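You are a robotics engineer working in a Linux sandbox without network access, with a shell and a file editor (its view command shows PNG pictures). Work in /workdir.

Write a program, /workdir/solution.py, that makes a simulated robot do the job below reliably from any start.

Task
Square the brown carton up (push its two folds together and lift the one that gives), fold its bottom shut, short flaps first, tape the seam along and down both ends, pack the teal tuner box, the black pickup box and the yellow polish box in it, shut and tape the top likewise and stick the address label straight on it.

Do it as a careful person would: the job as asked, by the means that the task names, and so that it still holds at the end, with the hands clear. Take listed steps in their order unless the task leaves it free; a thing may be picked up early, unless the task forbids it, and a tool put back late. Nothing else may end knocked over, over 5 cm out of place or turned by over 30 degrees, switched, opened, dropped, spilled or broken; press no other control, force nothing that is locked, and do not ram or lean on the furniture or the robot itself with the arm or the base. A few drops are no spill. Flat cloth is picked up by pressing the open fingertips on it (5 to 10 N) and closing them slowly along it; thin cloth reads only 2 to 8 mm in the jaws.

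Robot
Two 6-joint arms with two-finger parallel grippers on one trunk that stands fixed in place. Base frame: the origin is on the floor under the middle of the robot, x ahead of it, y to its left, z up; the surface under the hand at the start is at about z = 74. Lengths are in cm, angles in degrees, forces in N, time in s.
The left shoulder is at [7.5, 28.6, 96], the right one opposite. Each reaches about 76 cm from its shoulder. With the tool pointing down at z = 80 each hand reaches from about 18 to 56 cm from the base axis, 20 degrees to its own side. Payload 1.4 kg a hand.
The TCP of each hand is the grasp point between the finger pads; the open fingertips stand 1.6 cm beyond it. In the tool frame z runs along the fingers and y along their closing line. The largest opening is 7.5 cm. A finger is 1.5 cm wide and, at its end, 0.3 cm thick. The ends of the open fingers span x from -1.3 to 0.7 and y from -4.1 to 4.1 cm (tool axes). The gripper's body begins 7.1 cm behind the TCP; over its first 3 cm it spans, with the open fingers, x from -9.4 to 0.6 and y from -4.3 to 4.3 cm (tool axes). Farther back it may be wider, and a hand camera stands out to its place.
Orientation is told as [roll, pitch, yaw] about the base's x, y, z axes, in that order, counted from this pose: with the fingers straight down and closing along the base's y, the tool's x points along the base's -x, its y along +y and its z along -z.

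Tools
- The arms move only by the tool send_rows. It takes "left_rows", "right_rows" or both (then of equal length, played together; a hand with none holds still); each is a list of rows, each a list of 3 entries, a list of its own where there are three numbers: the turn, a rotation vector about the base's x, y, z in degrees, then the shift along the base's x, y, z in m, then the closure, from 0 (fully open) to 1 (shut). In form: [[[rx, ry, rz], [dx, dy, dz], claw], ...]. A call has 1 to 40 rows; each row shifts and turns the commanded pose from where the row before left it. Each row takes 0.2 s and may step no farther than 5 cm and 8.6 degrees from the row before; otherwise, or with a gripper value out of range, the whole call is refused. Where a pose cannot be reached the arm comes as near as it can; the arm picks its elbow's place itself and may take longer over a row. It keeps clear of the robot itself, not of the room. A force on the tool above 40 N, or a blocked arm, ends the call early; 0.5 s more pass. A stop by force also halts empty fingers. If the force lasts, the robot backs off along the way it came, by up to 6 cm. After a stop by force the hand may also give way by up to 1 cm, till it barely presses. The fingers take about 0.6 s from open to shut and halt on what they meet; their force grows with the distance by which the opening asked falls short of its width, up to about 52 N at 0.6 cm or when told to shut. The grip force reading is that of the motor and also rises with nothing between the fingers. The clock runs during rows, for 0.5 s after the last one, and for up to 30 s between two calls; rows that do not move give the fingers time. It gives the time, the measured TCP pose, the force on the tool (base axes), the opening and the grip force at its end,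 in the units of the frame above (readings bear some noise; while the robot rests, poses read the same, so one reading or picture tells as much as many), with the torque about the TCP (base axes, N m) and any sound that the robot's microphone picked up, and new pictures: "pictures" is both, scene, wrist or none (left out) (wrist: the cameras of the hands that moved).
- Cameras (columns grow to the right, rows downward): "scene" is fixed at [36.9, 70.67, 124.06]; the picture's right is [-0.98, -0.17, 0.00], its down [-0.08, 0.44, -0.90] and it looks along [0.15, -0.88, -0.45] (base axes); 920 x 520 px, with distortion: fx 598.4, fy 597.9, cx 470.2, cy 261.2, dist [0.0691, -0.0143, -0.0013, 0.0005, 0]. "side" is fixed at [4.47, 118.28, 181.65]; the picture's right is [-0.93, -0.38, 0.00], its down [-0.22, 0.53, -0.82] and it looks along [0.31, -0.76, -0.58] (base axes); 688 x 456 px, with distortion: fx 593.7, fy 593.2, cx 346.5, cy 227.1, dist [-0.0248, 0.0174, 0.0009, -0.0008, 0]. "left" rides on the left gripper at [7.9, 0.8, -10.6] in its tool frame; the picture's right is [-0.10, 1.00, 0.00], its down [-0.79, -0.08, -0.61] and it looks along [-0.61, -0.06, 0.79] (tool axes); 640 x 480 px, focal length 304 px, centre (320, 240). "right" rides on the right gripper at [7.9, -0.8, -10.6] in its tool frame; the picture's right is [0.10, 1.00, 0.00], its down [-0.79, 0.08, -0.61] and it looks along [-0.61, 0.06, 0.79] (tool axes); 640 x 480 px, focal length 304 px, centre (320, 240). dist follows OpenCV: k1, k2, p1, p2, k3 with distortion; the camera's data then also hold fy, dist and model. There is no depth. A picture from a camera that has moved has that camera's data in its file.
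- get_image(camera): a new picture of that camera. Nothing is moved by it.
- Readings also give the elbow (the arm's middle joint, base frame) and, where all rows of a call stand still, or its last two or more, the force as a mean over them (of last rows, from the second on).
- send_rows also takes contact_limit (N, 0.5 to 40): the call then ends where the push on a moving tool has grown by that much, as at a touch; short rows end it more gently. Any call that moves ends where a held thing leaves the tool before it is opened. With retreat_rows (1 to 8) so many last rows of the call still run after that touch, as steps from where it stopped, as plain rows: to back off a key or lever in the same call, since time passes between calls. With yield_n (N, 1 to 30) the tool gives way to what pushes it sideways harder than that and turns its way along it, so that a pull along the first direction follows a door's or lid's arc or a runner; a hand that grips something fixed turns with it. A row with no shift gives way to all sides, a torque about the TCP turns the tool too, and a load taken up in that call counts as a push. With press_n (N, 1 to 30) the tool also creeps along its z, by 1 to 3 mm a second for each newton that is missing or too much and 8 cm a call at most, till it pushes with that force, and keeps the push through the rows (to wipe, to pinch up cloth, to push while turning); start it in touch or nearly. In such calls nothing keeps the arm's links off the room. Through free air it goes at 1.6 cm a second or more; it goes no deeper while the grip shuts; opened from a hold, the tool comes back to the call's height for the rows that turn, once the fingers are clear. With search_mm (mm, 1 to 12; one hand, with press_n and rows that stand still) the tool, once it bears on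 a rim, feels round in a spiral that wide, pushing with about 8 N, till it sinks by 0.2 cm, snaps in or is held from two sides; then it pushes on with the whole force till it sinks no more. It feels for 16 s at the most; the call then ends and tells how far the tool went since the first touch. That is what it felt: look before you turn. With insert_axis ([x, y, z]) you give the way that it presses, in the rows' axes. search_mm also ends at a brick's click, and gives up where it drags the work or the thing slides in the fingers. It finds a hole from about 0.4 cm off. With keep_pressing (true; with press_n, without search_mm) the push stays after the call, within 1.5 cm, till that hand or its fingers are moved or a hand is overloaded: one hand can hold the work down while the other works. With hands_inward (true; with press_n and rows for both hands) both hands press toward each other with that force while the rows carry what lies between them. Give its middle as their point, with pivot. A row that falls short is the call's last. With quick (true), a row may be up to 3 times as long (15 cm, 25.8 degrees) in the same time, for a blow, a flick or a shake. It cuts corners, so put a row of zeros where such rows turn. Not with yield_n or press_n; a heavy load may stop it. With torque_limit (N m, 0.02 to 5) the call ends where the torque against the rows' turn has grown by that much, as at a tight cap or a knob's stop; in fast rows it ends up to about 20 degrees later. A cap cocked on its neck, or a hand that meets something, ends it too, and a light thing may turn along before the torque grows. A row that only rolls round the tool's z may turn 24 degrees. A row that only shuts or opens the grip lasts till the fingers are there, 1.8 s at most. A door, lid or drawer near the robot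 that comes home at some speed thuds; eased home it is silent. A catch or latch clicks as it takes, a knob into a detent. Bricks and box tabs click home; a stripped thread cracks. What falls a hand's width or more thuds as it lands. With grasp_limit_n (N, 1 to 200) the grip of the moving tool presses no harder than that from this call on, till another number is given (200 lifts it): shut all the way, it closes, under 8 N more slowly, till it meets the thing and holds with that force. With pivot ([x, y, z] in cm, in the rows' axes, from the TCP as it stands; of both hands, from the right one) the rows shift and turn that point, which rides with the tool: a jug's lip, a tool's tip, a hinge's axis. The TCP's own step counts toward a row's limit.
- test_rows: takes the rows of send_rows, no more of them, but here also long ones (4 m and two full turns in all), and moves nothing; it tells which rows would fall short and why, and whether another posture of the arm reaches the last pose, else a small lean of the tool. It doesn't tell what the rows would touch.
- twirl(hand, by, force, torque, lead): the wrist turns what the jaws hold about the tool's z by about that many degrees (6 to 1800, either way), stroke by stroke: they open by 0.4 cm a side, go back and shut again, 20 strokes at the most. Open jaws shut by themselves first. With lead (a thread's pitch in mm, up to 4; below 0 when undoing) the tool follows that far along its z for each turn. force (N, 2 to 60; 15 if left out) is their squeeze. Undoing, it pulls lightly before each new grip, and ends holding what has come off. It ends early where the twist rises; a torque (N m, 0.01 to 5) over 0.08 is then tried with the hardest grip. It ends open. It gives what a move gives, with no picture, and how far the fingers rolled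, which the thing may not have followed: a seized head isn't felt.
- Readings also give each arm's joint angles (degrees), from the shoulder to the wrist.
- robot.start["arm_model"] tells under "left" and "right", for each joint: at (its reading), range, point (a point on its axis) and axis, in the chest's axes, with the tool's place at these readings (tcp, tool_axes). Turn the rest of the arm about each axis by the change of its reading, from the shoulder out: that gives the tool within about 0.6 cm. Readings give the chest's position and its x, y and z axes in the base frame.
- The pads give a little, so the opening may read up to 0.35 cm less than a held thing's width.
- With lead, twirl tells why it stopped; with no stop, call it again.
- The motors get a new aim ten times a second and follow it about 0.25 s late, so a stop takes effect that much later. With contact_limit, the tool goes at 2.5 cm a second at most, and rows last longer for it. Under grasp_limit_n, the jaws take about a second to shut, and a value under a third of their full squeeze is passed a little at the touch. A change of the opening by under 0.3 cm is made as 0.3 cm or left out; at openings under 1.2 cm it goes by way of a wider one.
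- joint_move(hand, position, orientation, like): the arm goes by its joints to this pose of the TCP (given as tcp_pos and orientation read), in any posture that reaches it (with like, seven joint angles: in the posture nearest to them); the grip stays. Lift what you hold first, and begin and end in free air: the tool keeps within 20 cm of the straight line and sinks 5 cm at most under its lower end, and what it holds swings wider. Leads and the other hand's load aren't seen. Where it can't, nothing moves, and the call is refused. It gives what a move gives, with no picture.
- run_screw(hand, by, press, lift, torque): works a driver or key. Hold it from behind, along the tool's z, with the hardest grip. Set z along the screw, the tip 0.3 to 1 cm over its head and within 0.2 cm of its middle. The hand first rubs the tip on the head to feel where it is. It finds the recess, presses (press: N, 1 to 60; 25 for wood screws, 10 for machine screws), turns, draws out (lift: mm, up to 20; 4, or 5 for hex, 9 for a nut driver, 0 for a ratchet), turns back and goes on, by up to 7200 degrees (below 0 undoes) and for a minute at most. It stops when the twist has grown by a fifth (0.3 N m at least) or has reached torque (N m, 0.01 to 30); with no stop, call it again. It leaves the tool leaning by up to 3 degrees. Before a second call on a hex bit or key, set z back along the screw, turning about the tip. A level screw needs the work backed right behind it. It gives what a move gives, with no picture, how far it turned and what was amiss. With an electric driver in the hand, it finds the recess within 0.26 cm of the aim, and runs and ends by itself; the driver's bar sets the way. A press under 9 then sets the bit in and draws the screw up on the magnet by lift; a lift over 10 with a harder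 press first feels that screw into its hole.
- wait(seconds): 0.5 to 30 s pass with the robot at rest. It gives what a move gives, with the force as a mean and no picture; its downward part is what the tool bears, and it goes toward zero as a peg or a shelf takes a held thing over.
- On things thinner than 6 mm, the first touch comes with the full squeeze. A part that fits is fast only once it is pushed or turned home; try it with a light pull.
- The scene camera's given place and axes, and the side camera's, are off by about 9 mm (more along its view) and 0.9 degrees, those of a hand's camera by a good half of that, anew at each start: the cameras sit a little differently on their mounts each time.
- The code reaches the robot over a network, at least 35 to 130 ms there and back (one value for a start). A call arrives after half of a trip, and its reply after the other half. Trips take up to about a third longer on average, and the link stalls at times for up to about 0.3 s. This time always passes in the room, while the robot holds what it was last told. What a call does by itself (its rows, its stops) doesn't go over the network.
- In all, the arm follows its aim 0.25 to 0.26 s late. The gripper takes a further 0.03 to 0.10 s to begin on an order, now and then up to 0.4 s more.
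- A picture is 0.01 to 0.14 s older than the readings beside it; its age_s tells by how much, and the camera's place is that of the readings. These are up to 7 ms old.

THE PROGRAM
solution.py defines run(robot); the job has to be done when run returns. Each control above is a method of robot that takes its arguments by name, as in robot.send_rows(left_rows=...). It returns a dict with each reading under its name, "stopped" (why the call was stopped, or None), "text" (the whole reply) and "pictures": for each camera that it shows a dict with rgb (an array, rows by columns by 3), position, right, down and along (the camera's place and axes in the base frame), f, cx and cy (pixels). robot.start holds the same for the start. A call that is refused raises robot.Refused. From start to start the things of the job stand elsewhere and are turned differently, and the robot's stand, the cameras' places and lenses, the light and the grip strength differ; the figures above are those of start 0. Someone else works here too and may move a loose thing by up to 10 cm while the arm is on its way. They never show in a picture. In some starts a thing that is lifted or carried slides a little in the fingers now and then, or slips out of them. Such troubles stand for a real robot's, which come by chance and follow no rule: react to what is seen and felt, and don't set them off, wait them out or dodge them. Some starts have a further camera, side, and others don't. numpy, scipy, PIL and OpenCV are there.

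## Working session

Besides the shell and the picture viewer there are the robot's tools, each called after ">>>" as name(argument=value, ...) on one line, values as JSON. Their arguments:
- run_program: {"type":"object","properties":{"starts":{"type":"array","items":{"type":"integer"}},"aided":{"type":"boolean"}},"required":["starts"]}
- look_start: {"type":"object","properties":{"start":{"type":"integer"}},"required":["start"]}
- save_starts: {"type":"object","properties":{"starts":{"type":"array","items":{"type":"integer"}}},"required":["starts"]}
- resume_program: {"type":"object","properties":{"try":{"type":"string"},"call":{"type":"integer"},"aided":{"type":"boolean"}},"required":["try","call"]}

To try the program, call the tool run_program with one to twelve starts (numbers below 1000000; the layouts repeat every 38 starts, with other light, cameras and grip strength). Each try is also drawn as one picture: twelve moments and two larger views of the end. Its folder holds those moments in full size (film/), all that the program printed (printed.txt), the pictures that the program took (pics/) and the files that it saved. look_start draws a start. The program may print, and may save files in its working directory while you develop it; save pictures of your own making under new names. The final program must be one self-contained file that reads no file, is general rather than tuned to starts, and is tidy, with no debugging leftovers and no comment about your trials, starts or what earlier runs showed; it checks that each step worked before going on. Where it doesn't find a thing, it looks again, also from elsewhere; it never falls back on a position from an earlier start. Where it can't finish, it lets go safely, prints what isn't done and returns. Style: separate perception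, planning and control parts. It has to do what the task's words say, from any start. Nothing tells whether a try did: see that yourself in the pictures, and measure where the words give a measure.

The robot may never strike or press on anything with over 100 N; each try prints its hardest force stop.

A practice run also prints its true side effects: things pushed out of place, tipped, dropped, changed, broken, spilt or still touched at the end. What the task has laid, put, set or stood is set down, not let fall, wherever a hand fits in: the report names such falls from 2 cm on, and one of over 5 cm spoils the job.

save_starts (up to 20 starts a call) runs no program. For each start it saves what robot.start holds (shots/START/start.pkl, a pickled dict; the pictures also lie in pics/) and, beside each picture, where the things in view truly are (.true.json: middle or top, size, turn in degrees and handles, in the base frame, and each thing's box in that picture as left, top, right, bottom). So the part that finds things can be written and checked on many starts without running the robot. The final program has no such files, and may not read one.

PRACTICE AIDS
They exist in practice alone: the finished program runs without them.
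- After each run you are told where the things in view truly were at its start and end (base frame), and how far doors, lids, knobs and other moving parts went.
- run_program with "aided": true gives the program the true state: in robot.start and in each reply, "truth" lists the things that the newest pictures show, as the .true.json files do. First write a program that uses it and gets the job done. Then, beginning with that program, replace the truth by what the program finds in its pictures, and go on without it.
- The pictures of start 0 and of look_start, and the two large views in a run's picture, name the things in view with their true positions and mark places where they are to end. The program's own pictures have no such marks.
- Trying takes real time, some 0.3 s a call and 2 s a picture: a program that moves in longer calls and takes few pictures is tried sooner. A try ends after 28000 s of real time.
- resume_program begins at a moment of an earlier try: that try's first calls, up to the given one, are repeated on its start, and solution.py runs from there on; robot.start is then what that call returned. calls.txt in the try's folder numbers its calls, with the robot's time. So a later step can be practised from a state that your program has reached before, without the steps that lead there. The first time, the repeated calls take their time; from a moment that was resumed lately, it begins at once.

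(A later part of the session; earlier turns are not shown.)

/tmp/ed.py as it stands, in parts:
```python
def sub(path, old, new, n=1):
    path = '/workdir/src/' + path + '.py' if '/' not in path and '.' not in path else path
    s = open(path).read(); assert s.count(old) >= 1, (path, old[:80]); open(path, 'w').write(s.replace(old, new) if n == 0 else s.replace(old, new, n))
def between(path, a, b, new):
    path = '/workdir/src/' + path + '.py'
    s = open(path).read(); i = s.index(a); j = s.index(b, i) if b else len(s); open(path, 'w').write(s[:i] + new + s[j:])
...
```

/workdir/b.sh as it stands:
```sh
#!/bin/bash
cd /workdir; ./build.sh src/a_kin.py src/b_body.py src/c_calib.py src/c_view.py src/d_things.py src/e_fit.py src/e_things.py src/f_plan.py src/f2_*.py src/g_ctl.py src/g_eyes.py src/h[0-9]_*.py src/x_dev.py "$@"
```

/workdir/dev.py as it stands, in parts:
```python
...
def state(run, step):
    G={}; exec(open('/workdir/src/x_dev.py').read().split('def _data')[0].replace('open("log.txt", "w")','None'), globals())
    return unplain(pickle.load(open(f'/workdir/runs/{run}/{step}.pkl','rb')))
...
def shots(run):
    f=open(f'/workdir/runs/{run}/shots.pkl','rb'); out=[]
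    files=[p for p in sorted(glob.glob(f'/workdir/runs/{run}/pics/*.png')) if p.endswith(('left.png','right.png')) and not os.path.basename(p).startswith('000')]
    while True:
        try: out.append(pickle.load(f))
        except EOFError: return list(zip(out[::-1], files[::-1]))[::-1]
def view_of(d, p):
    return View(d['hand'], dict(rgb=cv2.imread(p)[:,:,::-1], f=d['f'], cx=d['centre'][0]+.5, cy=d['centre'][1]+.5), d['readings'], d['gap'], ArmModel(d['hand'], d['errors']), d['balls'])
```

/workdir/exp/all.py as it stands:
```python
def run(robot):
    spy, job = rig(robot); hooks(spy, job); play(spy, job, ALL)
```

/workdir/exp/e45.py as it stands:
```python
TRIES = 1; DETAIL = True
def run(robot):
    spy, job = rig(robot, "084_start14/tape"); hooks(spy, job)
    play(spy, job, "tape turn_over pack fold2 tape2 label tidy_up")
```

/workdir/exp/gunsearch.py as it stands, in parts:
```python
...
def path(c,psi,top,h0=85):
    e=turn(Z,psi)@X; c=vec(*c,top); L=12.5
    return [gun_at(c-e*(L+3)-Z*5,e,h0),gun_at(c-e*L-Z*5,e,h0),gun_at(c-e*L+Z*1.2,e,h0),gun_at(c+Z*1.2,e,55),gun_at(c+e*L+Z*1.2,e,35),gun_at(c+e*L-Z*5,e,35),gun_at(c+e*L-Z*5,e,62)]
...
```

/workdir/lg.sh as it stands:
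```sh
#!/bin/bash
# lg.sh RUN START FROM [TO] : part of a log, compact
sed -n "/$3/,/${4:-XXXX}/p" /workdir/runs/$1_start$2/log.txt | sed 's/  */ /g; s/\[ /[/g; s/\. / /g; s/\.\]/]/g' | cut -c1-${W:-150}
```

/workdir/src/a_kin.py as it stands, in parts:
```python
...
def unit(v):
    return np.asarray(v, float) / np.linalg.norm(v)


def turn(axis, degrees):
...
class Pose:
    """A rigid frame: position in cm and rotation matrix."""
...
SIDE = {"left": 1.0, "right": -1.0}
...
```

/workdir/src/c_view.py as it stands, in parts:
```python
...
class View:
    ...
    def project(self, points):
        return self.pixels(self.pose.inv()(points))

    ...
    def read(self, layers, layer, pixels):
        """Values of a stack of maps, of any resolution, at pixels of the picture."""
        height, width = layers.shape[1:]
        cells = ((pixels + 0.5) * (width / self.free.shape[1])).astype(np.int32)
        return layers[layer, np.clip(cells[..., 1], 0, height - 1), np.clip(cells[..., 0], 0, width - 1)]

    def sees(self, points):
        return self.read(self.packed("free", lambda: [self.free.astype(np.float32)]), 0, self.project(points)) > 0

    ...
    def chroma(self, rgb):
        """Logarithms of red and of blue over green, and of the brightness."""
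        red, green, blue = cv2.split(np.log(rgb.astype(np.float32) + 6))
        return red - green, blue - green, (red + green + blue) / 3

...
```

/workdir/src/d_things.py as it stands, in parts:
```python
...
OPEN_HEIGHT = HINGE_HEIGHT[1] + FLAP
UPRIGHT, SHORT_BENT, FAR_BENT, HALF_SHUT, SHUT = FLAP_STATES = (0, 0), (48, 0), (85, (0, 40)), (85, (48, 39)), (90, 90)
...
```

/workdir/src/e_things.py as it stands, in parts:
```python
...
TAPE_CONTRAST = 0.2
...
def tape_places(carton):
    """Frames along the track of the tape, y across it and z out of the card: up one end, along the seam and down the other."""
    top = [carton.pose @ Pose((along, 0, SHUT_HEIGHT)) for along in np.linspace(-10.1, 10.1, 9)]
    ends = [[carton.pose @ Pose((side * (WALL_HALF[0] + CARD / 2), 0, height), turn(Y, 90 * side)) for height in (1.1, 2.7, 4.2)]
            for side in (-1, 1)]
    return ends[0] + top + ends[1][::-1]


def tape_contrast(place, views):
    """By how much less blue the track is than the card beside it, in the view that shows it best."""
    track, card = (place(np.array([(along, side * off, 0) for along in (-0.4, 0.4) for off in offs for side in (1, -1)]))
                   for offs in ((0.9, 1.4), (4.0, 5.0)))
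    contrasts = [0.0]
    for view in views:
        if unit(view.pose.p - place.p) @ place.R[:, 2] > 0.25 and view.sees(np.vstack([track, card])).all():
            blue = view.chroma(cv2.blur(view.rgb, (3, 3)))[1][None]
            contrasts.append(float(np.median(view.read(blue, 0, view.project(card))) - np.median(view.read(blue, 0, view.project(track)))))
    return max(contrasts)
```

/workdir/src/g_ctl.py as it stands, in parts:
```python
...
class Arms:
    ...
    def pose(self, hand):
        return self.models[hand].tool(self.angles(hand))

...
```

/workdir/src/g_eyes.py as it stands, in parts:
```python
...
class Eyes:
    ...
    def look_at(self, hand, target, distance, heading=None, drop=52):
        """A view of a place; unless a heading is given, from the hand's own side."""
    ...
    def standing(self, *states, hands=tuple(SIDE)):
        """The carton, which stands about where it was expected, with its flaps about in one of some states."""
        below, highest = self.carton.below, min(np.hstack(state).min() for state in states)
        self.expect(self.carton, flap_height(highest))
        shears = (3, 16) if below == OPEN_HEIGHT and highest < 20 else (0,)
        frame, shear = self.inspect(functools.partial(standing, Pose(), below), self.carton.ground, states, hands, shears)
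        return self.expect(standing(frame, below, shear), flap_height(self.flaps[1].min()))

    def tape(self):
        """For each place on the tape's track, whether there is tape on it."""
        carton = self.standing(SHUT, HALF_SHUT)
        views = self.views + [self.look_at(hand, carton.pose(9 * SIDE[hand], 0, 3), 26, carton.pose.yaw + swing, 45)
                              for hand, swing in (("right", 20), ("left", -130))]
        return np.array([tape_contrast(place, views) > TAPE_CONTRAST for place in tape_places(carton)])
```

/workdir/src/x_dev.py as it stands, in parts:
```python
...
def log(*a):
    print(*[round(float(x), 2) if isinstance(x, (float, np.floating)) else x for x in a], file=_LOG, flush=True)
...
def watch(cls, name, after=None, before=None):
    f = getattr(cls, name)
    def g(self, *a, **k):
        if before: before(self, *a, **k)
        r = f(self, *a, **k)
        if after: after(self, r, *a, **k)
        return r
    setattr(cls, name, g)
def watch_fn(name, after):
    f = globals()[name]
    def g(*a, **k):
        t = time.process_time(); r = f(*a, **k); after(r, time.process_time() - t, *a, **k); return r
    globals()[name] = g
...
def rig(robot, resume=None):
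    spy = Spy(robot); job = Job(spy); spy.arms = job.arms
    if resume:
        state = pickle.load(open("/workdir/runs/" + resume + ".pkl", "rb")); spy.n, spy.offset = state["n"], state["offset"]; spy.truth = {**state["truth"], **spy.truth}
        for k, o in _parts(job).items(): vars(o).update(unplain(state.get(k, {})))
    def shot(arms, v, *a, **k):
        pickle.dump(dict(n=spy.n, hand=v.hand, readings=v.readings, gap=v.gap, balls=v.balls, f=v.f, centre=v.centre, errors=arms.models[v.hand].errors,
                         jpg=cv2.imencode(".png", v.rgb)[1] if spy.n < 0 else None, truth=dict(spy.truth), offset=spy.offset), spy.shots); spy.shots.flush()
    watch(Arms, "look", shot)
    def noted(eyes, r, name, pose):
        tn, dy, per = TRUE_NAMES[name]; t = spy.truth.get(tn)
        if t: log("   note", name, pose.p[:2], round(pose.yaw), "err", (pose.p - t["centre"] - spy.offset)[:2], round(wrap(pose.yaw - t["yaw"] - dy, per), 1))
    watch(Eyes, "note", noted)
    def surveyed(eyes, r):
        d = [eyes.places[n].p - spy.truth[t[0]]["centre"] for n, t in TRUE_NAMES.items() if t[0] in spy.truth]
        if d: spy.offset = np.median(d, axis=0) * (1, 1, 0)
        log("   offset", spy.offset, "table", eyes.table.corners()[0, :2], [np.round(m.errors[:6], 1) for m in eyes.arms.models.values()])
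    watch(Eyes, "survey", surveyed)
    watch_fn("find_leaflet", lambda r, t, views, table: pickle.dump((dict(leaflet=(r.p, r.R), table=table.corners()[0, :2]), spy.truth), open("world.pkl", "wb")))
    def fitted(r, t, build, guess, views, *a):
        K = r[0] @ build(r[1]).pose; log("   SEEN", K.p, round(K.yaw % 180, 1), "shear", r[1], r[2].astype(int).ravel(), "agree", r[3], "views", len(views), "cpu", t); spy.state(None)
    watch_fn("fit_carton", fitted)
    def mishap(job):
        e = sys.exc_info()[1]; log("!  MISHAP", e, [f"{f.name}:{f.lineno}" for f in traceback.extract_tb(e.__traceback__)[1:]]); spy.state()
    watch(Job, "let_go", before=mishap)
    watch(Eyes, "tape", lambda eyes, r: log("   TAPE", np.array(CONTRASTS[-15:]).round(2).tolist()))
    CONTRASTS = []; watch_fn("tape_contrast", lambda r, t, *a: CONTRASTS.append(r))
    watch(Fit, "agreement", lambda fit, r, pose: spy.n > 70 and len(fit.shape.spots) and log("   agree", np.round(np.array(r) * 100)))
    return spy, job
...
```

```bash
cd /workdir && grep -n "TAPE_CONTRAST\|SOUND_" src/*.py | head; cat > /tmp/p.py <<'E'
from ed import *
s=open('src/e_things.py').read()
i=s.index('def tape_contrast(')
s=s[:i]+'''def tape_contrasts(carton, view):
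    """For each place on the tape's track, by how much more orange it is than the card beside it; zero where it is not seen."""
    red, blue, _ = view.chroma(cv2.blur(view.rgb, (3, 3)))
    orange, contrasts = (red - blue)[None], []
    for place in tape_places(carton):
        sides = [place(np.array([[(along, side * (off + more), 0) for along in (-0.5, 0, 0.5) for more in (0, 0.4, 0.8)] for off in (1.0, 3.1)]))
                 for side in (1, -1) if unit(view.pose.p - place.p) @ place.R[:, 2] > 0.25]
        steps = [np.median(view.read(orange, 0, view.project(strips)), axis=1) @ (1, -1) for strips in sides if view.sees(strips).all()]
        contrasts.append(np.mean(steps) if steps else 0.0)
    return np.array(contrasts)
'''
open('src/e_things.py','w').write(s)
s=open('src/g_eyes.py').read()
i=s.index('    def tape(self):')
s=s[:i]+'''    def tape(self):
        """For each place on the tape's track, whether there is tape on it."""
        carton = self.standing(SHUT, HALF_SHUT)
        taped = np.max([tape_contrasts(carton, view) for view in self.views], axis=0) > TAPE_CONTRAST
        for hand, swing, drop in (("right", 20, 45), ("left", -130, 45), ("right", -5, 25), ("left", -155, 25)):
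            if not taped[::-SIDE[hand]][:8].all():
                with contextlib.suppress(Trouble):
                    view = self.look_at(hand, carton.pose(9 * SIDE[hand], 0, 3), 26, carton.pose.yaw + swing, drop)
                    taped |= tape_contrasts(carton, view) > TAPE_CONTRAST
        return taped
'''
open('src/g_eyes.py','w').write(s)
between('src/x_dev.py','    watch(Eyes, "tape"','    watch(Fit, "agreement"','''    watch(Eyes, "tape", lambda eyes, r: (log("   TAPE", np.max(CONTRASTS, axis=0).round(2).tolist(), "views", len(CONTRASTS)), CONTRASTS.clear()))
    CONTRASTS = []; watch_fn("tape_contrasts", lambda r, t, *a: CONTRASTS.append(r))
''')
E
python3 /tmp/p.py; sed -i 's/^TAPE_CONTRAST = .*/TAPE_CONTRAST = 0.12/' src/*.py; head -20 src/a_kin.py; cat ed.py; grep -n "TAPE_CONTRAST =" src/*.py; sed -n '/watch(Eyes, "tape"/,+4p' src/x_dev.py; cat src/h1_carton.py
```

```text
src/e_things.py:52:SOUND_FIT = 0.2
src/e_things.py:53:SOUND_CARTON = 0.07
src/e_things.py:54:TAPE_CONTRAST = 0.2
src/e_things.py:100:    best, found = SOUND_FIT, None
src/e_things.py:107:        if best > 1.5 * SOUND_FIT:
src/g_eyes.py:98:        if fit.agreement(pose)[0] > 1.25 * SOUND_FIT:
src/g_eyes.py:126:            if agreement > SOUND_CARTON:
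src/g_eyes.py:156:        return np.array([tape_contrast(place, views) > TAPE_CONTRAST for place in tape_places(carton)])
import contextlib
import functools
import itertools
import math
import numpy as np
import cv2
from scipy.spatial.distance import cdist
from scipy.spatial.transform import Rotation
from scipy.optimize import least_squares

# ---------------------------------------------------------------- geometry

X, Y, Z = np.eye(3)
TABLE_Z = 74.0
TOOL_DOWN = np.diag([-1.0, 1.0, -1.0])


def vec(*values):
    return np.array(values, float)

def sub(path, old, new, n=1):
    path = '/workdir/src/' + path + '.py' if '/' not in path and '.' not in path else path
    s = open(path).read(); assert s.count(old) >= 1, (path, old[:80]); open(path, 'w').write(s.replace(old, new) if n == 0 else s.replace(old, new, n))
def between(path, a, b, new):
    path = '/workdir/src/' + path + '.py'
    s = open(path).read(); i = s.index(a); j = s.index(b, i) if b else len(s); open(path, 'w').write(s[:i] + new + s[j:])
def app(path, new): open('/workdir/src/' + path + '.py', 'a').write(new)
src/e_things.py:54:TAPE_CONTRAST = 0.12
    watch(Eyes, "tape", lambda eyes, r: log("   TAPE", np.array(CONTRASTS[-15:]).round(2).tolist()))
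    CONTRASTS = []; watch_fn("tape_contrast", lambda r, t, *a: CONTRASTS.append(r))
    watch(Fit, "agreement", lambda fit, r, pose: spy.n > 70 and len(fit.shape.spots) and log("   agree", np.round(np.array(r) * 100)))
    return spy, job
TRIES = 3


# ---------------------------------------------------------------- control: squaring and carrying the carton

SQUARE_ENOUGH = 11


class Skill:
    def __init__(self, eyes):
        self.eyes, self.arms, self.room = eyes, eyes.arms, eyes.room

    def spread(self):
        """How far apart the points are with which the two hands work."""
        return float(np.linalg.norm(self.arms.place("left") - self.arms.place("right")))


class Squaring(Skill):
    """Opens the flat carton to a square tube."""

    def go(self, stages, stage, pace, hands=tuple(SIDE)):
        """Goes through a stage, or as far as the card lets the hands; what came of it is seen afterwards."""
        with contextlib.suppress(Halted):
            self.arms.move({hand: stages[hand][stage] for hand in hands}, pace)

    def square(self):
        """Returns the frame of the front wall, on which the tube lies."""
        for tip in TIP_HEIGHTS:
            stages, after = self.approach(tip)
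            self.go(stages, "squeeze", 0.35)
            self.go(stages, "pop", 0.5)
            if 35.3 < self.spread() < 37.0:
                break
            self.give_up(stages)
        else:
            raise Trouble("its fold does not give")
        self.go(stages, "raise", 0.9)
        self.go(stages, "leave", 2.0)
        self.go(stages, "bend", 1.0, ["right"])
        self.go(stages, "release", 1.0, ["right"])
        return after

    def true_up(self, middle):
        """Bends the tube over again while it leans. Returns the level frame under its middle."""
        for tries_left in (2, 1, 0):
            middle, shear = self.eyes.tube(middle)
            if shear < SQUARE_ENOUGH:
                return middle
            if tries_left:
                self.arms.travel("left", REST["left"])
                stages = plan_bending(self.room, middle, shear, self.arms.posture("left"))
                self.arms.travel("right", stages["again"][0])
                for stage in ("again", "bend", "release"):
                    self.go({"right": stages}, stage, 1.0, ["right"])
                middle = under_middle(middle, -shear)
        raise Trouble("it does not stay square")

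    def approach(self, tip):
        """Brings the fingertips to both folds; a carton that lies too near the robot is dragged away between them."""
        arms, eyes = self.arms, self.eyes
        for _ in range(6):
            found = eyes.places[CARTON]
            stages, flat, after = plan_squaring(self.room, found, tip)
            for hand in SIDE:
                arms.travel(hand, stages[hand]["above"][0])
            if not eyes.stays(CARTON, *SIDE):
                continue
            self.go(stages, "beside", 1.2)
            arms.settle(*SIDE, within=0.1)
            if found.gap(flat)[0] > 0.5:
                self.go(stages, "drag", 0.5)
            if found.gap(flat)[0] < 2.0:
                return stages, after
            arms.move({hand: [arms.aim[hand].away(-flat.R[:, 0] * SIDE[hand] + Z * up) for up in (0.5, 8)] for hand in SIDE}, 1.2)
            eyes.note(CARTON, flat)
            eyes.locate(CARTON, [arms.look(hand) for hand in SIDE])
        raise Trouble("it does not stay in its place")

    def give_up(self, stages):
        """Lowers a fold that has not given, or lets go of one that has slipped, and lifts both hands off."""
        arms, held = self.arms, stages["right"]["squeeze"][-1]
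        if self.spread() > 37.0:
            arms.move({"right": [held.changed(push=held.push / 2), stages["right"]["squeeze"][0]]}, 0.8)
        for hand in SIDE:
            arms.relax(hand)
        arms.move({hand: arms.aim[hand].away(Z * 6) for hand in SIDE}, 1.2)


class Carrying(Skill):
    """Moves the carton by pressing it between both hands."""

    def clamp(self, aims, firm):
        """Takes both hands through their aims at the end walls. Returns whether they held the carton all the way."""
        arms = self.arms

        def go(part, pace):
            arms.move({hand: aims[hand][part] for hand in SIDE}, pace)

        for hand in SIDE:
            arms.travel(hand, aims[hand][0])
        go(1, 1.2)
        arms.settle(*SIDE)
        go(slice(2, 4), 0.4)
        held = not firm or max(np.linalg.norm(arms.miss(hand)) for hand in SIDE) < 1.8
        for k in range(4, len(aims["left"]) - 2, 2):
            if held:
                go(slice(k, min(k + 2, len(aims["left"]) - 2)), 1.0)
                held = not firm or self.spread() > 2 * END_FACE - 1.6
        arms.move({hand: [aim.away(-unit(aim.push) * out) for out in (0, 2.5)] for hand, aim in arms.aim.items()}, 0.7)
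        return held

    def stand_up(self, goal):
        """Sets the lying tube on its top end, as near to a level frame as can be."""
        arms, eyes = self.arms, self.eyes
        hand, stages, carton = plan_standing_up(self.room, eyes.carton, goal)
        arms.travel(OTHER[hand], REST[OTHER[hand]])
        arms.travel(hand, stages["near"][0])
        arms.move({hand: stages["about"]}, 1.2)
        arms.settle(hand)
        arms.move({hand: stages["hook"][0]}, 0.5, rest=2, grasp_limit_n=FULL_GRIP)
        arms.move({hand: stages["hook"][1:]}, 1.0)
        arms.grip(hand, 0.0)
        self.set_down(hand, stages, carton)

    def set_down(self, hand, stages, carton):
        """Carries the carton by the flap that a hand holds, lets it down and looks at it."""
        arms = self.arms
        arms.move({hand: stages["carry"]}, 1.2)
        arms.settle(hand)
        arms.move({hand: stages["down"]}, 0.7)
        arms.grip(hand, stages["off"][0].gap)
        arms.move({hand: stages["off"]}, 1.5)
        self.eyes.expect(carton)
        self.eyes.standing(UPRIGHT)

    def shift(self, goal):
        """Brings the standing carton to a level frame, hanging from one of its upper flaps."""
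        arms, eyes = self.arms, self.eyes
        for _ in range(4):
            shift, spin = eyes.carton.ground.gap(goal)
            if shift < 1.0 and spin < 3:
                return
            hand, stages, carton = plan_shift(self.room, eyes.carton, goal)
            arms.travel(OTHER[hand], REST[OTHER[hand]])
            arms.travel(hand, stages["near"][0])
            arms.move({hand: stages["about"]}, 1.2)
            arms.settle(hand)
            arms.grip(hand, 0.0, grasp_limit_n=FULL_GRIP)
            self.set_down(hand, stages, carton)

    def slew(self, heading):
        """Turns the carton, its upper end shut, where it stands."""
        for _ in range(3):
            if abs(wrap(self.eyes.carton.pose.yaw - heading)) < 8:
                return
            aims, carton = plan_slew(self.room, self.eyes.carton, heading)
            self.clamp(aims, firm=False)
            self.eyes.expect(carton)
            self.eyes.standing(SHUT)

    def turn_over(self):
        """Turns the carton from its open top on to its shut bottom."""
        self.slew(FACING_THE_ROBOT)
        aims, carton = plan_turning_over(self.room, self.eyes.carton)
        if not self.clamp(aims, firm=True):
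            raise Trouble("the hands do not keep hold of it")
        self.eyes.expect(carton)
        self.eyes.standing(UPRIGHT)Traceback (most recent call last):
  File "/tmp/p.py", line 30, in <module>
    between('src/x_dev.py','    watch(Eyes, "tape"','    watch(Fit, "agreement"','''    watch(Eyes, "tape", lambda eyes, r: (log("   TAPE", np.max(CONTRASTS, axis=0).round(2).tolist(), "views", len(CONTRASTS)), CONTRASTS.clear()))
    ~~~~~~~^^^^^^^^^^^^^^^^^^^^^^^^^^^^^^^^^^^^^^^^^^^^^^^^^^^^^^^^^^^^^^^^^^^^^^^^^^^^^^^^^^^^^^^^^^^^^^^^^^^^^^^^^^^^^^^^^^^^^^^^^^^^^^^^^^^^^^^^^^^^^^^^^^^^^^^^^^^^^^^^^^^^^^^^^^^^^^^^^^^^^^^^^^^^^^^^^^^^^^^^^^^^^^^^^^^^^^^^^^^
        CONTRASTS = []; watch_fn("tape_contrasts", lambda r, t, *a: CONTRASTS.append(r))
        ^^^^^^^^^^^^^^^^^^^^^^^^^^^^^^^^^^^^^^^^^^^^^^^^^^^^^^^^^^^^^^^^^^^^^^^^^^^^^^^^
    ''')
    ^^^^
  File "/tmp/ed.py", line 6, in between
    s = open(path).read(); i = s.index(a); j = s.index(b, i) if b else len(s); open(path, 'w').write(s[:i] + new + s[j:])
        ~~~~^^^^^^
FileNotFoundError: [Errno 2] No such file or directory: '/workdir/src/src/x_dev.py.py'
```

```bash
cd /workdir && cat > /tmp/p.py <<'E'
from ed import *
between('x_dev','    watch(Eyes, "tape"','    watch(Fit, "agreement"','''    watch(Eyes, "tape", lambda eyes, r: (log("   TAPE", np.max(CONTRASTS, axis=0).round(2).tolist(), "views", len(CONTRASTS)), CONTRASTS.clear()))
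    CONTRASTS = []; watch_fn("tape_contrasts", lambda r, t, *a: CONTRASTS.append(r))
''')
E
python3 /tmp/p.py; sed -i 's/DETAIL = True/DETAIL = False/' exp/e45.py; ./b.sh exp/e41.py exp/e45.py; cat > /tmp/t4.py <<'E'
import sys; sys.path.insert(0,'/workdir')
from dev import *
np.set_printoptions(precision=2,suppress=True,linewidth=220)
S=shots('085_start14')
K=standing(Pose((42.4,-1.2,74),turn(Z,35.3)),OPEN_HEIGHT,0)
for d,p in S: print(tape_contrasts(K,view_of(d,p)))
E
python3 /tmp/t4.py; cat src/f2_clamp.py; cat m.sh; (SHEAR=12 timeout 500 ./m.sh 14 8 2>&1 | tail -20)
```

```text
[ 0.    0.    0.   -0.   -0.01 -0.02 -0.05  0.01  0.    0.01  0.01 -0.01  0.    0.    0.  ]
[0. 0. 0. 0. 0. 0. 0. 0. 0. 0. 0. 0. 0. 0. 0.]
[0. 0. 0. 0. 0. 0. 0. 0. 0. 0. 0. 0. 0. 0. 0.]
[0. 0. 0. 0. 0. 0. 0. 0. 0. 0. 0. 0. 0. 0. 0.]
[0. 0. 0. 0. 0. 0. 0. 0. 0. 0. 0. 0. 0. 0. 0.]
[0.   0.   0.   0.97 0.94 0.97 0.98 0.98 0.99 1.   1.03 1.03 0.   0.   0.  ]
[0.16 0.24 0.39 0.1  0.36 0.54 0.64 0.7  0.73 0.77 0.77 0.78 0.   0.   0.  ]
[0.72 0.71 0.83 0.65 0.75 0.76 0.77 0.75 0.74 0.75 0.74 0.81 0.   0.   0.  ]
[0.   0.   0.   0.99 0.95 0.97 0.98 1.   1.01 0.98 0.95 0.97 0.22 0.24 0.27]


# ---------------------------------------------------------------- planning: carrying the carton between both hands

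CARTON_FORCE, SLEW_FORCE = 12.0, 0.7
SLEW_LEVER = 5.5
BITE = 2.8
REARING = 28
END_FACE = WALL_HALF[0] + CARD / 2
FACING_THE_ROBOT = 88


def clamp_stations(lines, force):
    """A clamp's stations: the line between the hands (its x), how far they stay off the walls, their force, and the share of the way."""
    return ([(lines[0], out, 0, 0) for out in (2.2, 0.6, -0.1)]
            + [(line, 0, force, share) for line, share in zip(lines, np.linspace(0, 1, len(lines)))]
            + [(lines[-1], out, 0, 1) for out in (0, 2.2)])


def clamp_options(hand, stations):
    """Ways for a shut hand to press the corner of its pads, which do not slip, on an end wall. It may roll about the line."""
    inward = -SIDE[hand] * X
    choices = itertools.product((38, 46, 30, 22), (0, -9, 9, -18, 18, -27, 27), range(-90, 91, 15), (0, -25, 25, -50, 50))
    for cost, lean, askew, side, roll in sorted((abs(c[0] - 38) / 40 + (c[1] / 22) ** 2 + abs(c[3]) / 150, *c) for c in choices):
        axes = turn(Y, -SIDE[hand] * lean) @ tool_axes(inward, Z) @ turn(X, askew)
        corner = vec(0.7, 0.25 * np.sign(askew), 1.6)
        yield cost, [Aim.at(line(-inward * (END_FACE + out)), line.R @ turn(X, side + share * roll) @ axes, corner, line.R @ inward * force, 0.0)
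                     for line, out, force, share in stations]


def slew_options(lever, hand, stations):
    """Ways for a shut hand to reach down to the top of an end wall and shove it, to one side of its middle."""
    inward = -SIDE[hand] * X
    for lean, side, twist in itertools.product((25, 38), range(-45, 46, 15), range(0, 360, 30)):
        axes = turn(X, side) @ turn(Y, SIDE[hand] * lean) @ turn(Z, twist) @ TOOL_DOWN
        corner = vec(-0.3 + np.sign(inward @ axes[:, 0]), 0.25 * np.sign(inward @ axes[:, 1]), 1.6)
        yield abs(side) / 100, [Aim.at(line(SIDE[hand] * vec(END_FACE + out, lever, 0)), line.R @ axes, corner, line.R @ inward * force, 0.0)
                                for line, out, force, _ in stations]


def plan_clamp(room, ways, force, options=clamp_options, size=(30, 30), middle=0.0):
    """Of some ways (lines, and the carton at their end) the first that both hands can take: their aims, and that carton."""
    for lines, carton in ways:
        stations = clamp_stations(lines, force)
        touched = [[Block(line.shifted(Z * middle), (2 * END_FACE, *size))] for line, *_ in stations]
        try:
            return {hand: room.choose(hand, options(hand, stations), ignore=[CARTON], touched=touched, least=0.5, enough=2.0) for hand in SIDE}, carton
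        except Trouble:
            continue
    raise Trouble("the hands have no room to take the carton")


def level(pose, across, height, dip=0.0, swing=0.0):
    """A line along a pose's x, at a distance across it and a height over the table; it may dip and swing by some degrees."""
    place = pose(0, across, 0)
    return Pose((*place[:2], TABLE_Z + height), turn(Z, pose.yaw + swing) @ turn(Y, dip))


def outline(block):
    return Shape().solid(block, None, 3.0).rims


def free_places(room, start, goal, below, shear=0.0):
    """The standing carton at those frames from a goal back to a start where it has room."""
    cartons = [standing(start.toward(goal, share), below, shear) for share in (1, 0.75, 0.5, 0.25, 0)]
    return [carton for carton in cartons[:-1] if room.space(outline(carton.hull()), [CARTON]) > 1.2] + cartons[-1:]


def rearing(tube, angle):
    """The lying tube, tipped up about the edge of its far end."""
    edge = tube.wall(1, -1)(0, -OPEN_HEIGHT, CARD / 2)
    return Carton(tube.pose.turned(tube.pose.R[:, 0], -angle, edge), tube.shear)


def righting(start, end):
    """The tube on its way from one pose to another, its lowest corner a little over the table."""
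    for share in (0.2, 0.4, 0.6, 0.8, 1.0):
        carton = Carton(start.pose.toward(end.pose, share), start.shear)
        yield Carton(carton.pose.shifted(Z * (TABLE_Z + 2.2 - carton.hull().corners()[:, 2].min())), start.shear)


def rearing_options(tube, end):
    """Ways to hook the lower finger under the lying tube's uppermost flap, close the jaws on the flap as it rises into
    line with them, and set the tube on its end."""
    carried = list(righting(rearing(tube, REARING), end))
    for slope in (25, 35, 45, 55):
        hooked = [(rearing(tube, REARING * share), slope * (1 - share)) for share in (0, 0.15, 0.4, 0.7, 1)]
        for camera, tilt, along in itertools.product((1, -1), (0, -15, 15, -30), (0, -3, 3, -5.5, 5.5)):
            def aim(carton, askew=0, gap=0.0, slack=0.0):
                flap = carton.flap(1, 1, 0)
                axes = flap.R @ turn(X, askew) @ turn(Z, tilt * camera) @ tool_axes(-Y, X * camera)
                lower = -np.sign(axes[:, 1] @ flap.R[:, 2])
                return Aim.at(flap(along, FLAP, -CARD / 2), axes, vec(0, lower * (max(gap, CARD) / 2 - slack), 1.6 - BITE), gap=gap)

            about, down = aim(tube, slope, FULL_GAP, 3.2 - slope / 30), aim(end)
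            yield slope / 50 + abs(tilt) / 40 + abs(along) / 8, {
                "near": [about.away(-about.pose.R[:, 2] * 4)], "about": [about],
                "hook": [aim(carton, askew, BITE * math.tan(math.radians(askew)) + 0.6) for carton, askew in hooked],
                "carry": [aim(carton) for carton in carried], "down": [down], "off": [down.changed(gap=4.0).away(-down.pose.R[:, 2] * 5)]}


def plan_standing_up(room, tube, goal):
    """A hand, its aims that set the lying tube on its top end as near to a level frame as they can, and the carton there."""
    ends = itertools.product((0, 180, 25, 155, 50, 130, 75, 105), (0, -3, -6), (0, -4, 4))
    best, plan = -math.inf, None
    for cost, spin, back, aside in sorted((abs(wrap(spin, 180)) / 60 - back / 8 + abs(aside) / 8, spin, back, aside) for spin, back, aside in ends):
        end = standing(goal.shifted((back, aside, 0)) @ Pose(R=turn(Z, spin - 180)), OPEN_HEIGHT, tube.shear)
        if best > 1.2 - cost or abs(wrap(end.pose.yaw - tube.pose.yaw)) > 110:
            continue
        space = room.space(np.vstack([outline(carton.hull()) for carton in (*righting(rearing(tube, REARING), end), end)]), [CARTON])
        for hand in SIDE:
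            ease, stages = room.rank(hand, rearing_options(tube, end), REST[OTHER[hand]].posture(OTHER[hand]), ignore=[CARTON], enough=1.6)
            if min(ease, space + 0.5) - cost > best:
                best, plan = min(ease, space + 0.5) - cost, (hand, stages, end.faced())
    if plan is None:
        raise Trouble("the hands have no room to stand it up")
    return plan


def plan_slew(room, carton, heading):
    """The carton, its upper end shut, is shoved round on the table to a heading."""
    there = standing(Pose(carton.ground.p, turn(Z, heading)), carton.below)
    lines = [level(carton.pose.toward(there.pose, share), 0, carton.below + SHUT_HEIGHT - 2.2) for share in np.linspace(0, 1, 5)]
    options = functools.partial(slew_options, SLEW_LEVER * np.sign(wrap(heading - carton.pose.yaw)))
    return plan_clamp(room, [(lines, there)], SLEW_FORCE, options, (2 * WALL_HALF[1], 20), -7.8)


ROLLING = ((2, 9.1, 0), (0.5, 11.5, 25), (-1.5, 13.2, 50), (-2.5, 14, 80), (-2.5, 15.5, 120))
LANDING = ((10, 15.5, 145), (7.5, 13.7, 145), (3.6, 12.8, 158), (0.4, 11.2, 170), (-2, 9.3, 180))


def plan_turning_over(room, carton):
    """The carton, taken low and to one side, rolls over as it is lifted, and is let down about the edge of its bottom."""
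    ways = []
    for side, short in itertools.product((1, -1), (4, 8, 0)):
        stations = ROLLING + tuple((across - short, height, roll) for across, height, roll in LANDING)
        lines = [level(carton.pose, side * across, height) for across, height, _ in stations]
        hull = carton.hull(SHUT_HEIGHT).on(lines[0].inv())
        swept = np.vstack([outline(hull.on(line @ Pose(R=turn(X, side * station[2])))) for line, station in zip(lines, stations)])
        ways.append((min(room.space(swept, [CARTON]), 3.0), lines, standing(carton.ground @ Pose(-Y * side * short), SHUT_HEIGHT)))
    return plan_clamp(room, [way[1:] for way in sorted(ways, key=lambda way: -way[0]) if way[0] > -0.5], CARTON_FORCE)


def lifting_options(cartons):
    """Ways to pinch the edge of a long flap and take the carton through a list of poses, hanging from it."""
    for side, camera, tilt, along in itertools.product((1, -1), (1, -1), (0, -15, 15, -30, 30, -45, 45), (0, -3, 3)):
        grasp = Pose((along, FLAP - 1.8, 0), turn(Z, tilt) @ tool_axes(-Y, X * camera))
        held = [Aim(carton.flap(1, side, 0) @ grasp, gap=0.0) for carton in cartons]
        about, down = held[0].changed(gap=4.0), held[-1]
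        yield abs(tilt) / 60 + abs(along) / 10, {
            "near": [about.away(-about.pose.R[:, 2] * 5)], "about": [about], "carry": [aim.away(Z * 2) for aim in held],
            "down": [down], "off": [down.changed(gap=4.0).away(-down.pose.R[:, 2] * 5)]}


def plan_shift(room, carton, goal):
    """A hand, and its aims that take the carton by a flap as far toward a level frame as they can; and the carton there."""
    for there in free_places(room, carton.ground, goal, carton.below)[:-1]:
        cartons = [Carton(carton.pose.toward(there.pose, share), carton.shear, carton.below) for share in np.linspace(0, 1, 4)]
        plans = [(*room.rank(hand, lifting_options(cartons), REST[OTHER[hand]].posture(OTHER[hand]), ignore=[CARTON], enough=2.0), hand)
                 for hand in SIDE]
        _, aims, hand = max(plans, key=lambda plan: plan[0])
        if aims:
            return hand, aims, cartons[-1]
    raise Trouble("the hands have no room to move the carton")
#!/bin/bash
# mock on two cores: m.sh [layouts...]
cd /workdir; export OMP_NUM_THREADS=1
if [ $# = 0 ]; then A=h0; B=h1; else A=""; B=""; k=0; for i in "$@"; do if [ $((k%2)) = 0 ]; then A="$A $i"; else B="$B $i"; fi; k=$((k+1)); done; fi
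M=a python3 mock.py $A > /tmp/a.txt 2>&1 &
if [ -n "$B" ]; then M=b python3 mock.py $B > /tmp/b.txt 2>&1; else : > /tmp/b.txt; fi; wait
cat /tmp/a.txt /tmp/b.txt | grep -v "^trouble in\|^all done" | sed 's/all done//; s/trouble in \([a-z_0-9]*\) .*/\1/' | tr -d '"' | sed -z 's/\n    robot time/ t/g' | cut -c1-260
  File /workdir/mock.py, line 38, in <module>
    t = time.time(); R = Robot(); print(lay, end=' '); G['run'](R); print('    robot time', round(R.r['t'] - r['t']), 'cpu', round(time.time() - t), [l for l in open('log.txt') if l.startswith('!!')], flush=True)
                                                       ~~~~~~~~^^^
  File solution.py, line 2783, in run
    play(spy, job, tape turn_over pack fold2 tape2 label tidy_up)
    ~~~~^^^^^^^^^^^^^^^^^^^^^^^^^^^^^^^^^^^^^^^^^^^^^^^^^^^^^^^^^^^
  File solution.py, line 2756, in play
    try: job.do(getattr(job, step.rstrip(2)), TRIES)
         ~~~~~~^^^^^^^^^^^^^^^^^^^^^^^^^^^^^^^^^^^^^^^
  File solution.py, line 2583, in do
    return step(again=attempt > 0)
  File solution.py, line 2628, in tape
    if not self.eyes.tape().all():
           ~~~~~~~~~~~~~~^^
  File solution.py, line 2712, in g
    r = f(self, *a, **k)
  File solution.py, line 2104, in tape
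    if not taped[::-SIDE[hand]][:8].all():
           ~~~~~^^^^^^^^^^^^^^^
TypeError: slice indices must be integers or None or have an __index__ method
```

```bash
cd /workdir && cat > /tmp/p.py <<'E'
from ed import *
sub('g_eyes','if not taped[::-SIDE[hand]][:8].all():','if not (taped[:8] if hand == "right" else taped[-8:]).all():')
E
python3 /tmp/p.py; ./b.sh exp/e41.py exp/all.py; (SHEAR=12 timeout 550 ./m.sh 14 8 21 3 2>&1 | tail -20); ./b.sh exp/e41.py exp/e45.py
```

```text
14 tape t 570 cpu 34 [!! TROUBLE the tape does not lie along the whole seam and down both ends ['do:2583', 'tape:2629']\n]
21 stand_up t 286 cpu 27 [!! TROUBLE the hands have no room to move the carton ['do:2583', 'stand_up:2612', 'shift:2250', 'g:2719', 'plan_shift:1493']\n]
8 tape t 573 cpu 31 [!! TROUBLE the tape does not lie along the whole seam and down both ends ['do:2583', 'tape:2629']\n]
3 tape t 570 cpu 43 [!! TROUBLE the tape does not lie along the whole seam and down both ends ['do:2583', 'tape:2629']\n]
```

>>> resume_program(try="runs/084_start14", call=161, aided=true)

```text
start 14: the program ran to its end; ended at 534 s after 100 calls; force stops 1, the hardest at 42 N; side effects: none; picture: runs/086_start14/film.png
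truly, at the start (base frame, cm): brown carton middle [47.8, 10.9, 74.2], turned -115.0 degrees; teal tuner box middle [43.5, -26.5, 76.0], turned -91.0 degrees; brown carton inside top [43.8, 12.8, 82.3], turned -115.0 degrees; black pickup box middle [33.6, -26.1, 75.7], turned -97.0 degrees; yellow polish box middle [52.6, -26.4, 75.7], turned 72.0 degrees; address label middle [63.3, -31.3, 81.5], turned -107.0 degrees; brown carton right wall middle [39.7, -6.3, 74.5], turned to 2.0 degrees (shut 90.0, open 0.0); brown carton back bottom flap middle [32.7, 0.3, 75.1], turned to 0.0 degrees (shut 90.0, open 0.0); brown carton front bottom flap middle [39.5, 14.8, 74.2], turned to 0.0 degrees (shut 90.0, open 0.0); brown carton left bottom flap middle [41.2, 17.3, 74.8], turned to 0.0 degrees (shut 90.0, open 0.0); brown carton right top flap middle [47.6, -10.1, 74.5], turned to -0.0 degrees (shut 90.0, open 0.0); brown carton back wall middle [41.0, -3.6, 75.1], turned to 178.0 degrees (shut 90.0, open 0.0); brown carton right bottom flap middle [31.8, -2.6, 74.5], turned to -0.0 degrees (shut 90.0, open 0.0); brown carton back top flap middle [49.2, -7.5, 75.1], turned to 0.0 degrees (shut 90.0, open 0.0); brown carton left wall middle [49.1, 13.6, 74.8], turned to 2.0 degrees (shut 90.0, open 0.0); brown carton front top flap middle [56.1, 7.0, 74.2], turned to 0.0 degrees (shut 90.0, open 0.0)
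truly, at the end (base frame, cm): brown carton middle [36.3, -0.6, 87.1], turned -94.0 degrees; teal tuner box middle [43.5, -26.5, 76.0], turned -91.0 degrees; brown carton inside top [44.4, -1.2, 91.6], turned -94.0 degrees; black pickup box middle [33.6, -26.1, 75.7], turned -97.0 degrees; yellow polish box middle [52.6, -26.4, 75.7], turned 72.0 degrees; address label middle [63.3, -31.3, 81.5], turned -107.0 degrees; red tape gun middle [32.9, 24.6, 76.9], turned 53.0 degrees; brown carton right wall middle [43.6, -12.4, 87.1], turned to 89.4 degrees (shut 90.0, open 0.0); brown carton right bottom flap middle [43.9, -8.3, 91.8], turned to 89.8 degrees (shut 90.0, open 0.0); brown carton left wall middle [45.2, 9.9, 87.1], turned to 89.4 degrees (shut 90.0, open 0.0); brown carton left bottom flap middle [44.9, 5.9, 91.8], turned to 89.8 degrees (shut 90.0, open 0.0); grey bar magnet middle [37.5, 48.5, 74.4], turned -90.0 degrees; brown carton front bottom flap middle [40.3, -0.9, 92.2], turned to 90.1 degrees (shut 90.0, open 0.0); brown carton right top flap middle [43.6, -12.4, 78.4], turned to -0.0 degrees (shut 90.0, open 0.0); brown carton left top flap middle [45.2, 9.9, 78.4], turned to 0.0 degrees (shut 90.0, open 0.0); brown carton back bottom flap middle [48.5, -1.6, 92.2], turned to 90.1 degrees (shut 90.0, open 0.0)
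truly, parts that move: brown carton right wall turns from 90 (shut) to 0 (open) degrees: 2 at the start, 2 to 89.5 on the way, 89.4 at the end; brown carton back bottom flap turns from 90 (shut) to 0 (open) degrees: 0 at the start, 0 to 90.3 on the way, 90.1 at the end; brown carton front bottom flap turns from 90 (shut) to 0 (open) degrees: 0 at the start, 0 to 90.3 on the way, 90.1 at the end; brown carton left bottom flap turns from 90 (shut) to 0 (open) degrees: 0 at the start, 0 to 90 on the way, 89.8 at the end; brown carton right top flap turns from 90 (shut) to 0 (open) degrees: -0 at the start, -0 to -0 on the way, -0 at the end; brown carton back wall turns from 90 (shut) to 0 (open) degrees: 178 at the start, 90.5 to 178 on the way, 90.6 at the end; brown carton right bottom flap turns from 90 (shut) to 0 (open) degrees: -0 at the start, -0 to 90 on the way, 89.8 at the end; brown carton back top flap turns from 90 (shut) to 0 (open) degrees: 0 at the start, -0.8 to 0 on the way, -0.7 at the end
trouble in turn_over the right arm was stopped
```

```bash
cd /workdir && cat mock_more.py; W=220 ./lg.sh 086 14 "TAPE" | head -150
```

```text
Taping.holds = lambda s: s.arms.gap("left") < 1
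_gap = Arms.gap
Arms.gap = lambda s, h: max(_gap(s, h), 0.26)
Packing.holds = lambda s, n: True
if os.environ.get("WHY"):
    _D = {}; exec(open('/workdir/dev.py').read(), _D)
    _choose = Room.choose
    def choose(s, hand, options, *others, **c):
        options = list(options)
        try: return _choose(s, hand, options, *others, **c)
        except Trouble:
            e, aims = s.rank(hand, options, *others, **{**c, 'least': -100})
            aims = sum(aims.values(), []) if isinstance(aims, dict) else aims
            print("\n  no room", hand, round(e, 1), traceback.extract_stack()[-2].name)
            for k, a in enumerate(aims):
                o = others[0] if others else None
                o = o[k] if isinstance(o, list) else o
                w = _D['why'](s, hand, a, o, others[1] if len(others) > 1 else None, c['touched'][k] if c.get('touched') else (), c.get('ignore', ()), c.get('least', 0.8) + 0.01)
                if w: print("    ", k, a.place.round(1), w)
            raise
    Room.choose = choose
 TAPE [0.18, 0.26, 0.39, 1.02, 1.01, 1.01, 1.03, 1.03, 1.0, 1.01, 1.01, 1.02, 0.23, 0.2, 0.22] views 4
== turn_over from call 220 cpu 7
 clamp [9 -0 4] [4 7 6] -> [42.2 -1.2] 88 cpu 0.5
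#221 t460 l [51 11.5 90.2] F6 g0.0 w 89.5 
#222 t464 r [34.3 -14.3 89.9] F3 g0.0 w 89.5 
#223 t465 l [49.5 10.5 89.9] F6 g0.0 r [35.6 -13.4 89.9] F3 g0.0 w 89.5 
#224 t466 r [35.8 -13.5 89.8] F1 g0.0 w 89.5 
#225 t467 l [49 10 89.8] F1 g0.0 r [36.5 -13.3 90 ] F3 g0.0 w 89.5 
#226 t470 l [43.3 11.8 89.8] F5 g0.0 r [42 -14.6 90 ] F4 g0.0 w 89.5 
#227 t472 l [37.4 11.2 89.9] F4 g0.0 r [48 -13.5 89.9] F6 g0.0 w 89.5 
#228 t474 l [37.6 13.6 89.8] F3 g0.0 r [47.9 -15.8 90 ] F2 g0.0 w 89.5 
#229 t477 l [36.4 11.3 104.4] F3 g0.0 w 89.5 
#231 t480 r [36 -13.4 104.6] F4 g0.0 w 89.5 
 SEEN [42.1 -0.9 87.2] 86.0 shear 0 [87 87 87 72] agree 0.18 views 2 cpu 0.64
 TRUE [42.1 -1.2 87.1] 86.0 up 180 wall 89.5 B [90, 90, 90, 90] T [0, 0, 1, -1]
 clamp [6 0 8] [6 0 8] -> [46 -1.2] 86 cpu 1.49
#233 t485 l [40.8 13.3 82.4] F3 g0.0 w 89.5 
#234 t488 r [39 -14.9 82.7] F3 g0.0 w 89.5 
#235 t489 l [40.7 11.8 82.2] F2 g0.0 r [39.2 -13.3 82.6] F3 g0.0 w 89.5 
#236 t490 l [40.7 11.7 82.2] F3 g0.0 r [39.2 -13.3 82.5] F1 g0.0 w 89.5 
#237 t491 r [39.3 -13.3 82.5] F3 g0.0 w 89.5 
#238 t492 r [39.2 -13.3 82.4] F2 g0.0 w 89.5 
#239 t494 l [40.8 10.7 82.9] F8 g0.0 r [39.2 -12.4 82.7] F7 g0.0 w 89.5 
#240 t496 l [44.3 10.5 87 ] F8 g0.0 r [42.5 -12.5 86.7] F8 g0.0 w 89.5 
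#241 t497 l [45.2 10.3 89.1] F10 g0.0 r [43.5 -12.6 88.9] F9 g0.0 w 89.5 
#242 t501 l [39.4 10.9 87.4] F9 g0.0 r [37.7 -12.3 87.2] F9 g0.0 w 89.5 
#243 t503 l [46.3 10.1 85 ] F9 g0.0 r [44.5 -12.8 84.7] F9 g0.0 w 89.5 
#244 t504 l [48.8 10 83.3] F9 g0.0 r [46.9 -12.9 82.7] F9 g0.0 w 89.5 
#245 t507 l [48.9 13.1 82.7] F5 g0.0 r [46.8 -15.8 82.3] F3 g0.0 w 89.5 
#246 t510 l [39.9 11.3 96.4] F4 g0.0 w 89.5 
#248 t513 r [40.1 -13.4 96.7] F2 g0.0 w 89.5 
 SEEN [42.1 -1.3 79.3] 85.4 shear 0 [0 3 0 0] agree 0.08 views 2 cpu 0.79
 TRUE [42.1 -0.8 87.1] 86.0 up 180 wall 89.5 B [90, 90, 90, 90] T [0, 0, 1, -1]
 shift right [42.1 -1.3] 85 -> [43.5 -1 ] 38 tool z [0 0.3 -1 ] cpu 0.15
#250 t516 l [30.7 32 102.3] F1 g0.0 w 89.5 
#251 t521 r [34 -1.1 94.2] F4 g3.99 w 89.5 
#252 t523 r [35.6 -0.9 91 ] F31 g4.03 w 89.5 
#253 t524 r [36.9 -1.1 91.8] F15 g4.03 w 89.5 stopped in row 1 (right hand): the force on the tool passed its limit at 42 N (the readings are from after the stop); the commanded pose is now the measured one stopped in ro
! MISHAP the right arm was stopped ['turn_over:2635', 'shift:2254', 'settle:1943', 'play:1847']
 TRUE [45 -1.2 87 ] 86.0 up 180 wall 89.5 B [90, 90, 90, 90] T [0, 0, -10, -1]
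#255 t525 l [30.7 31.9 102 ] F3 g0.0 w 89.5 
#256 t526 l [30 31.8 105.9] F3 g0.0 w 89.5 
#257 t527 r [36.9 -1 91.9] F15 g4.03 w 89.4 
#258 t529 r [35 -2 98.6] F2 g3.99 w 89.4 
#259 t532 r [29.5 -31.5 101.6] F4 g3.99 w 89.4 
#260 t533 l [30.9 31.9 102.3] F3 g0.0 w 89.4 
!! TROUBLE the right arm was stopped ['do:2583', 'turn_over:2635', 'shift:2254', 'settle:1943', 'play:1847']
 TRUE [44.3 -1.1 87.1] 86.0 up 180 wall 89.4 B [90, 90, 90, 90] T [0, 0, -4, -1]
```

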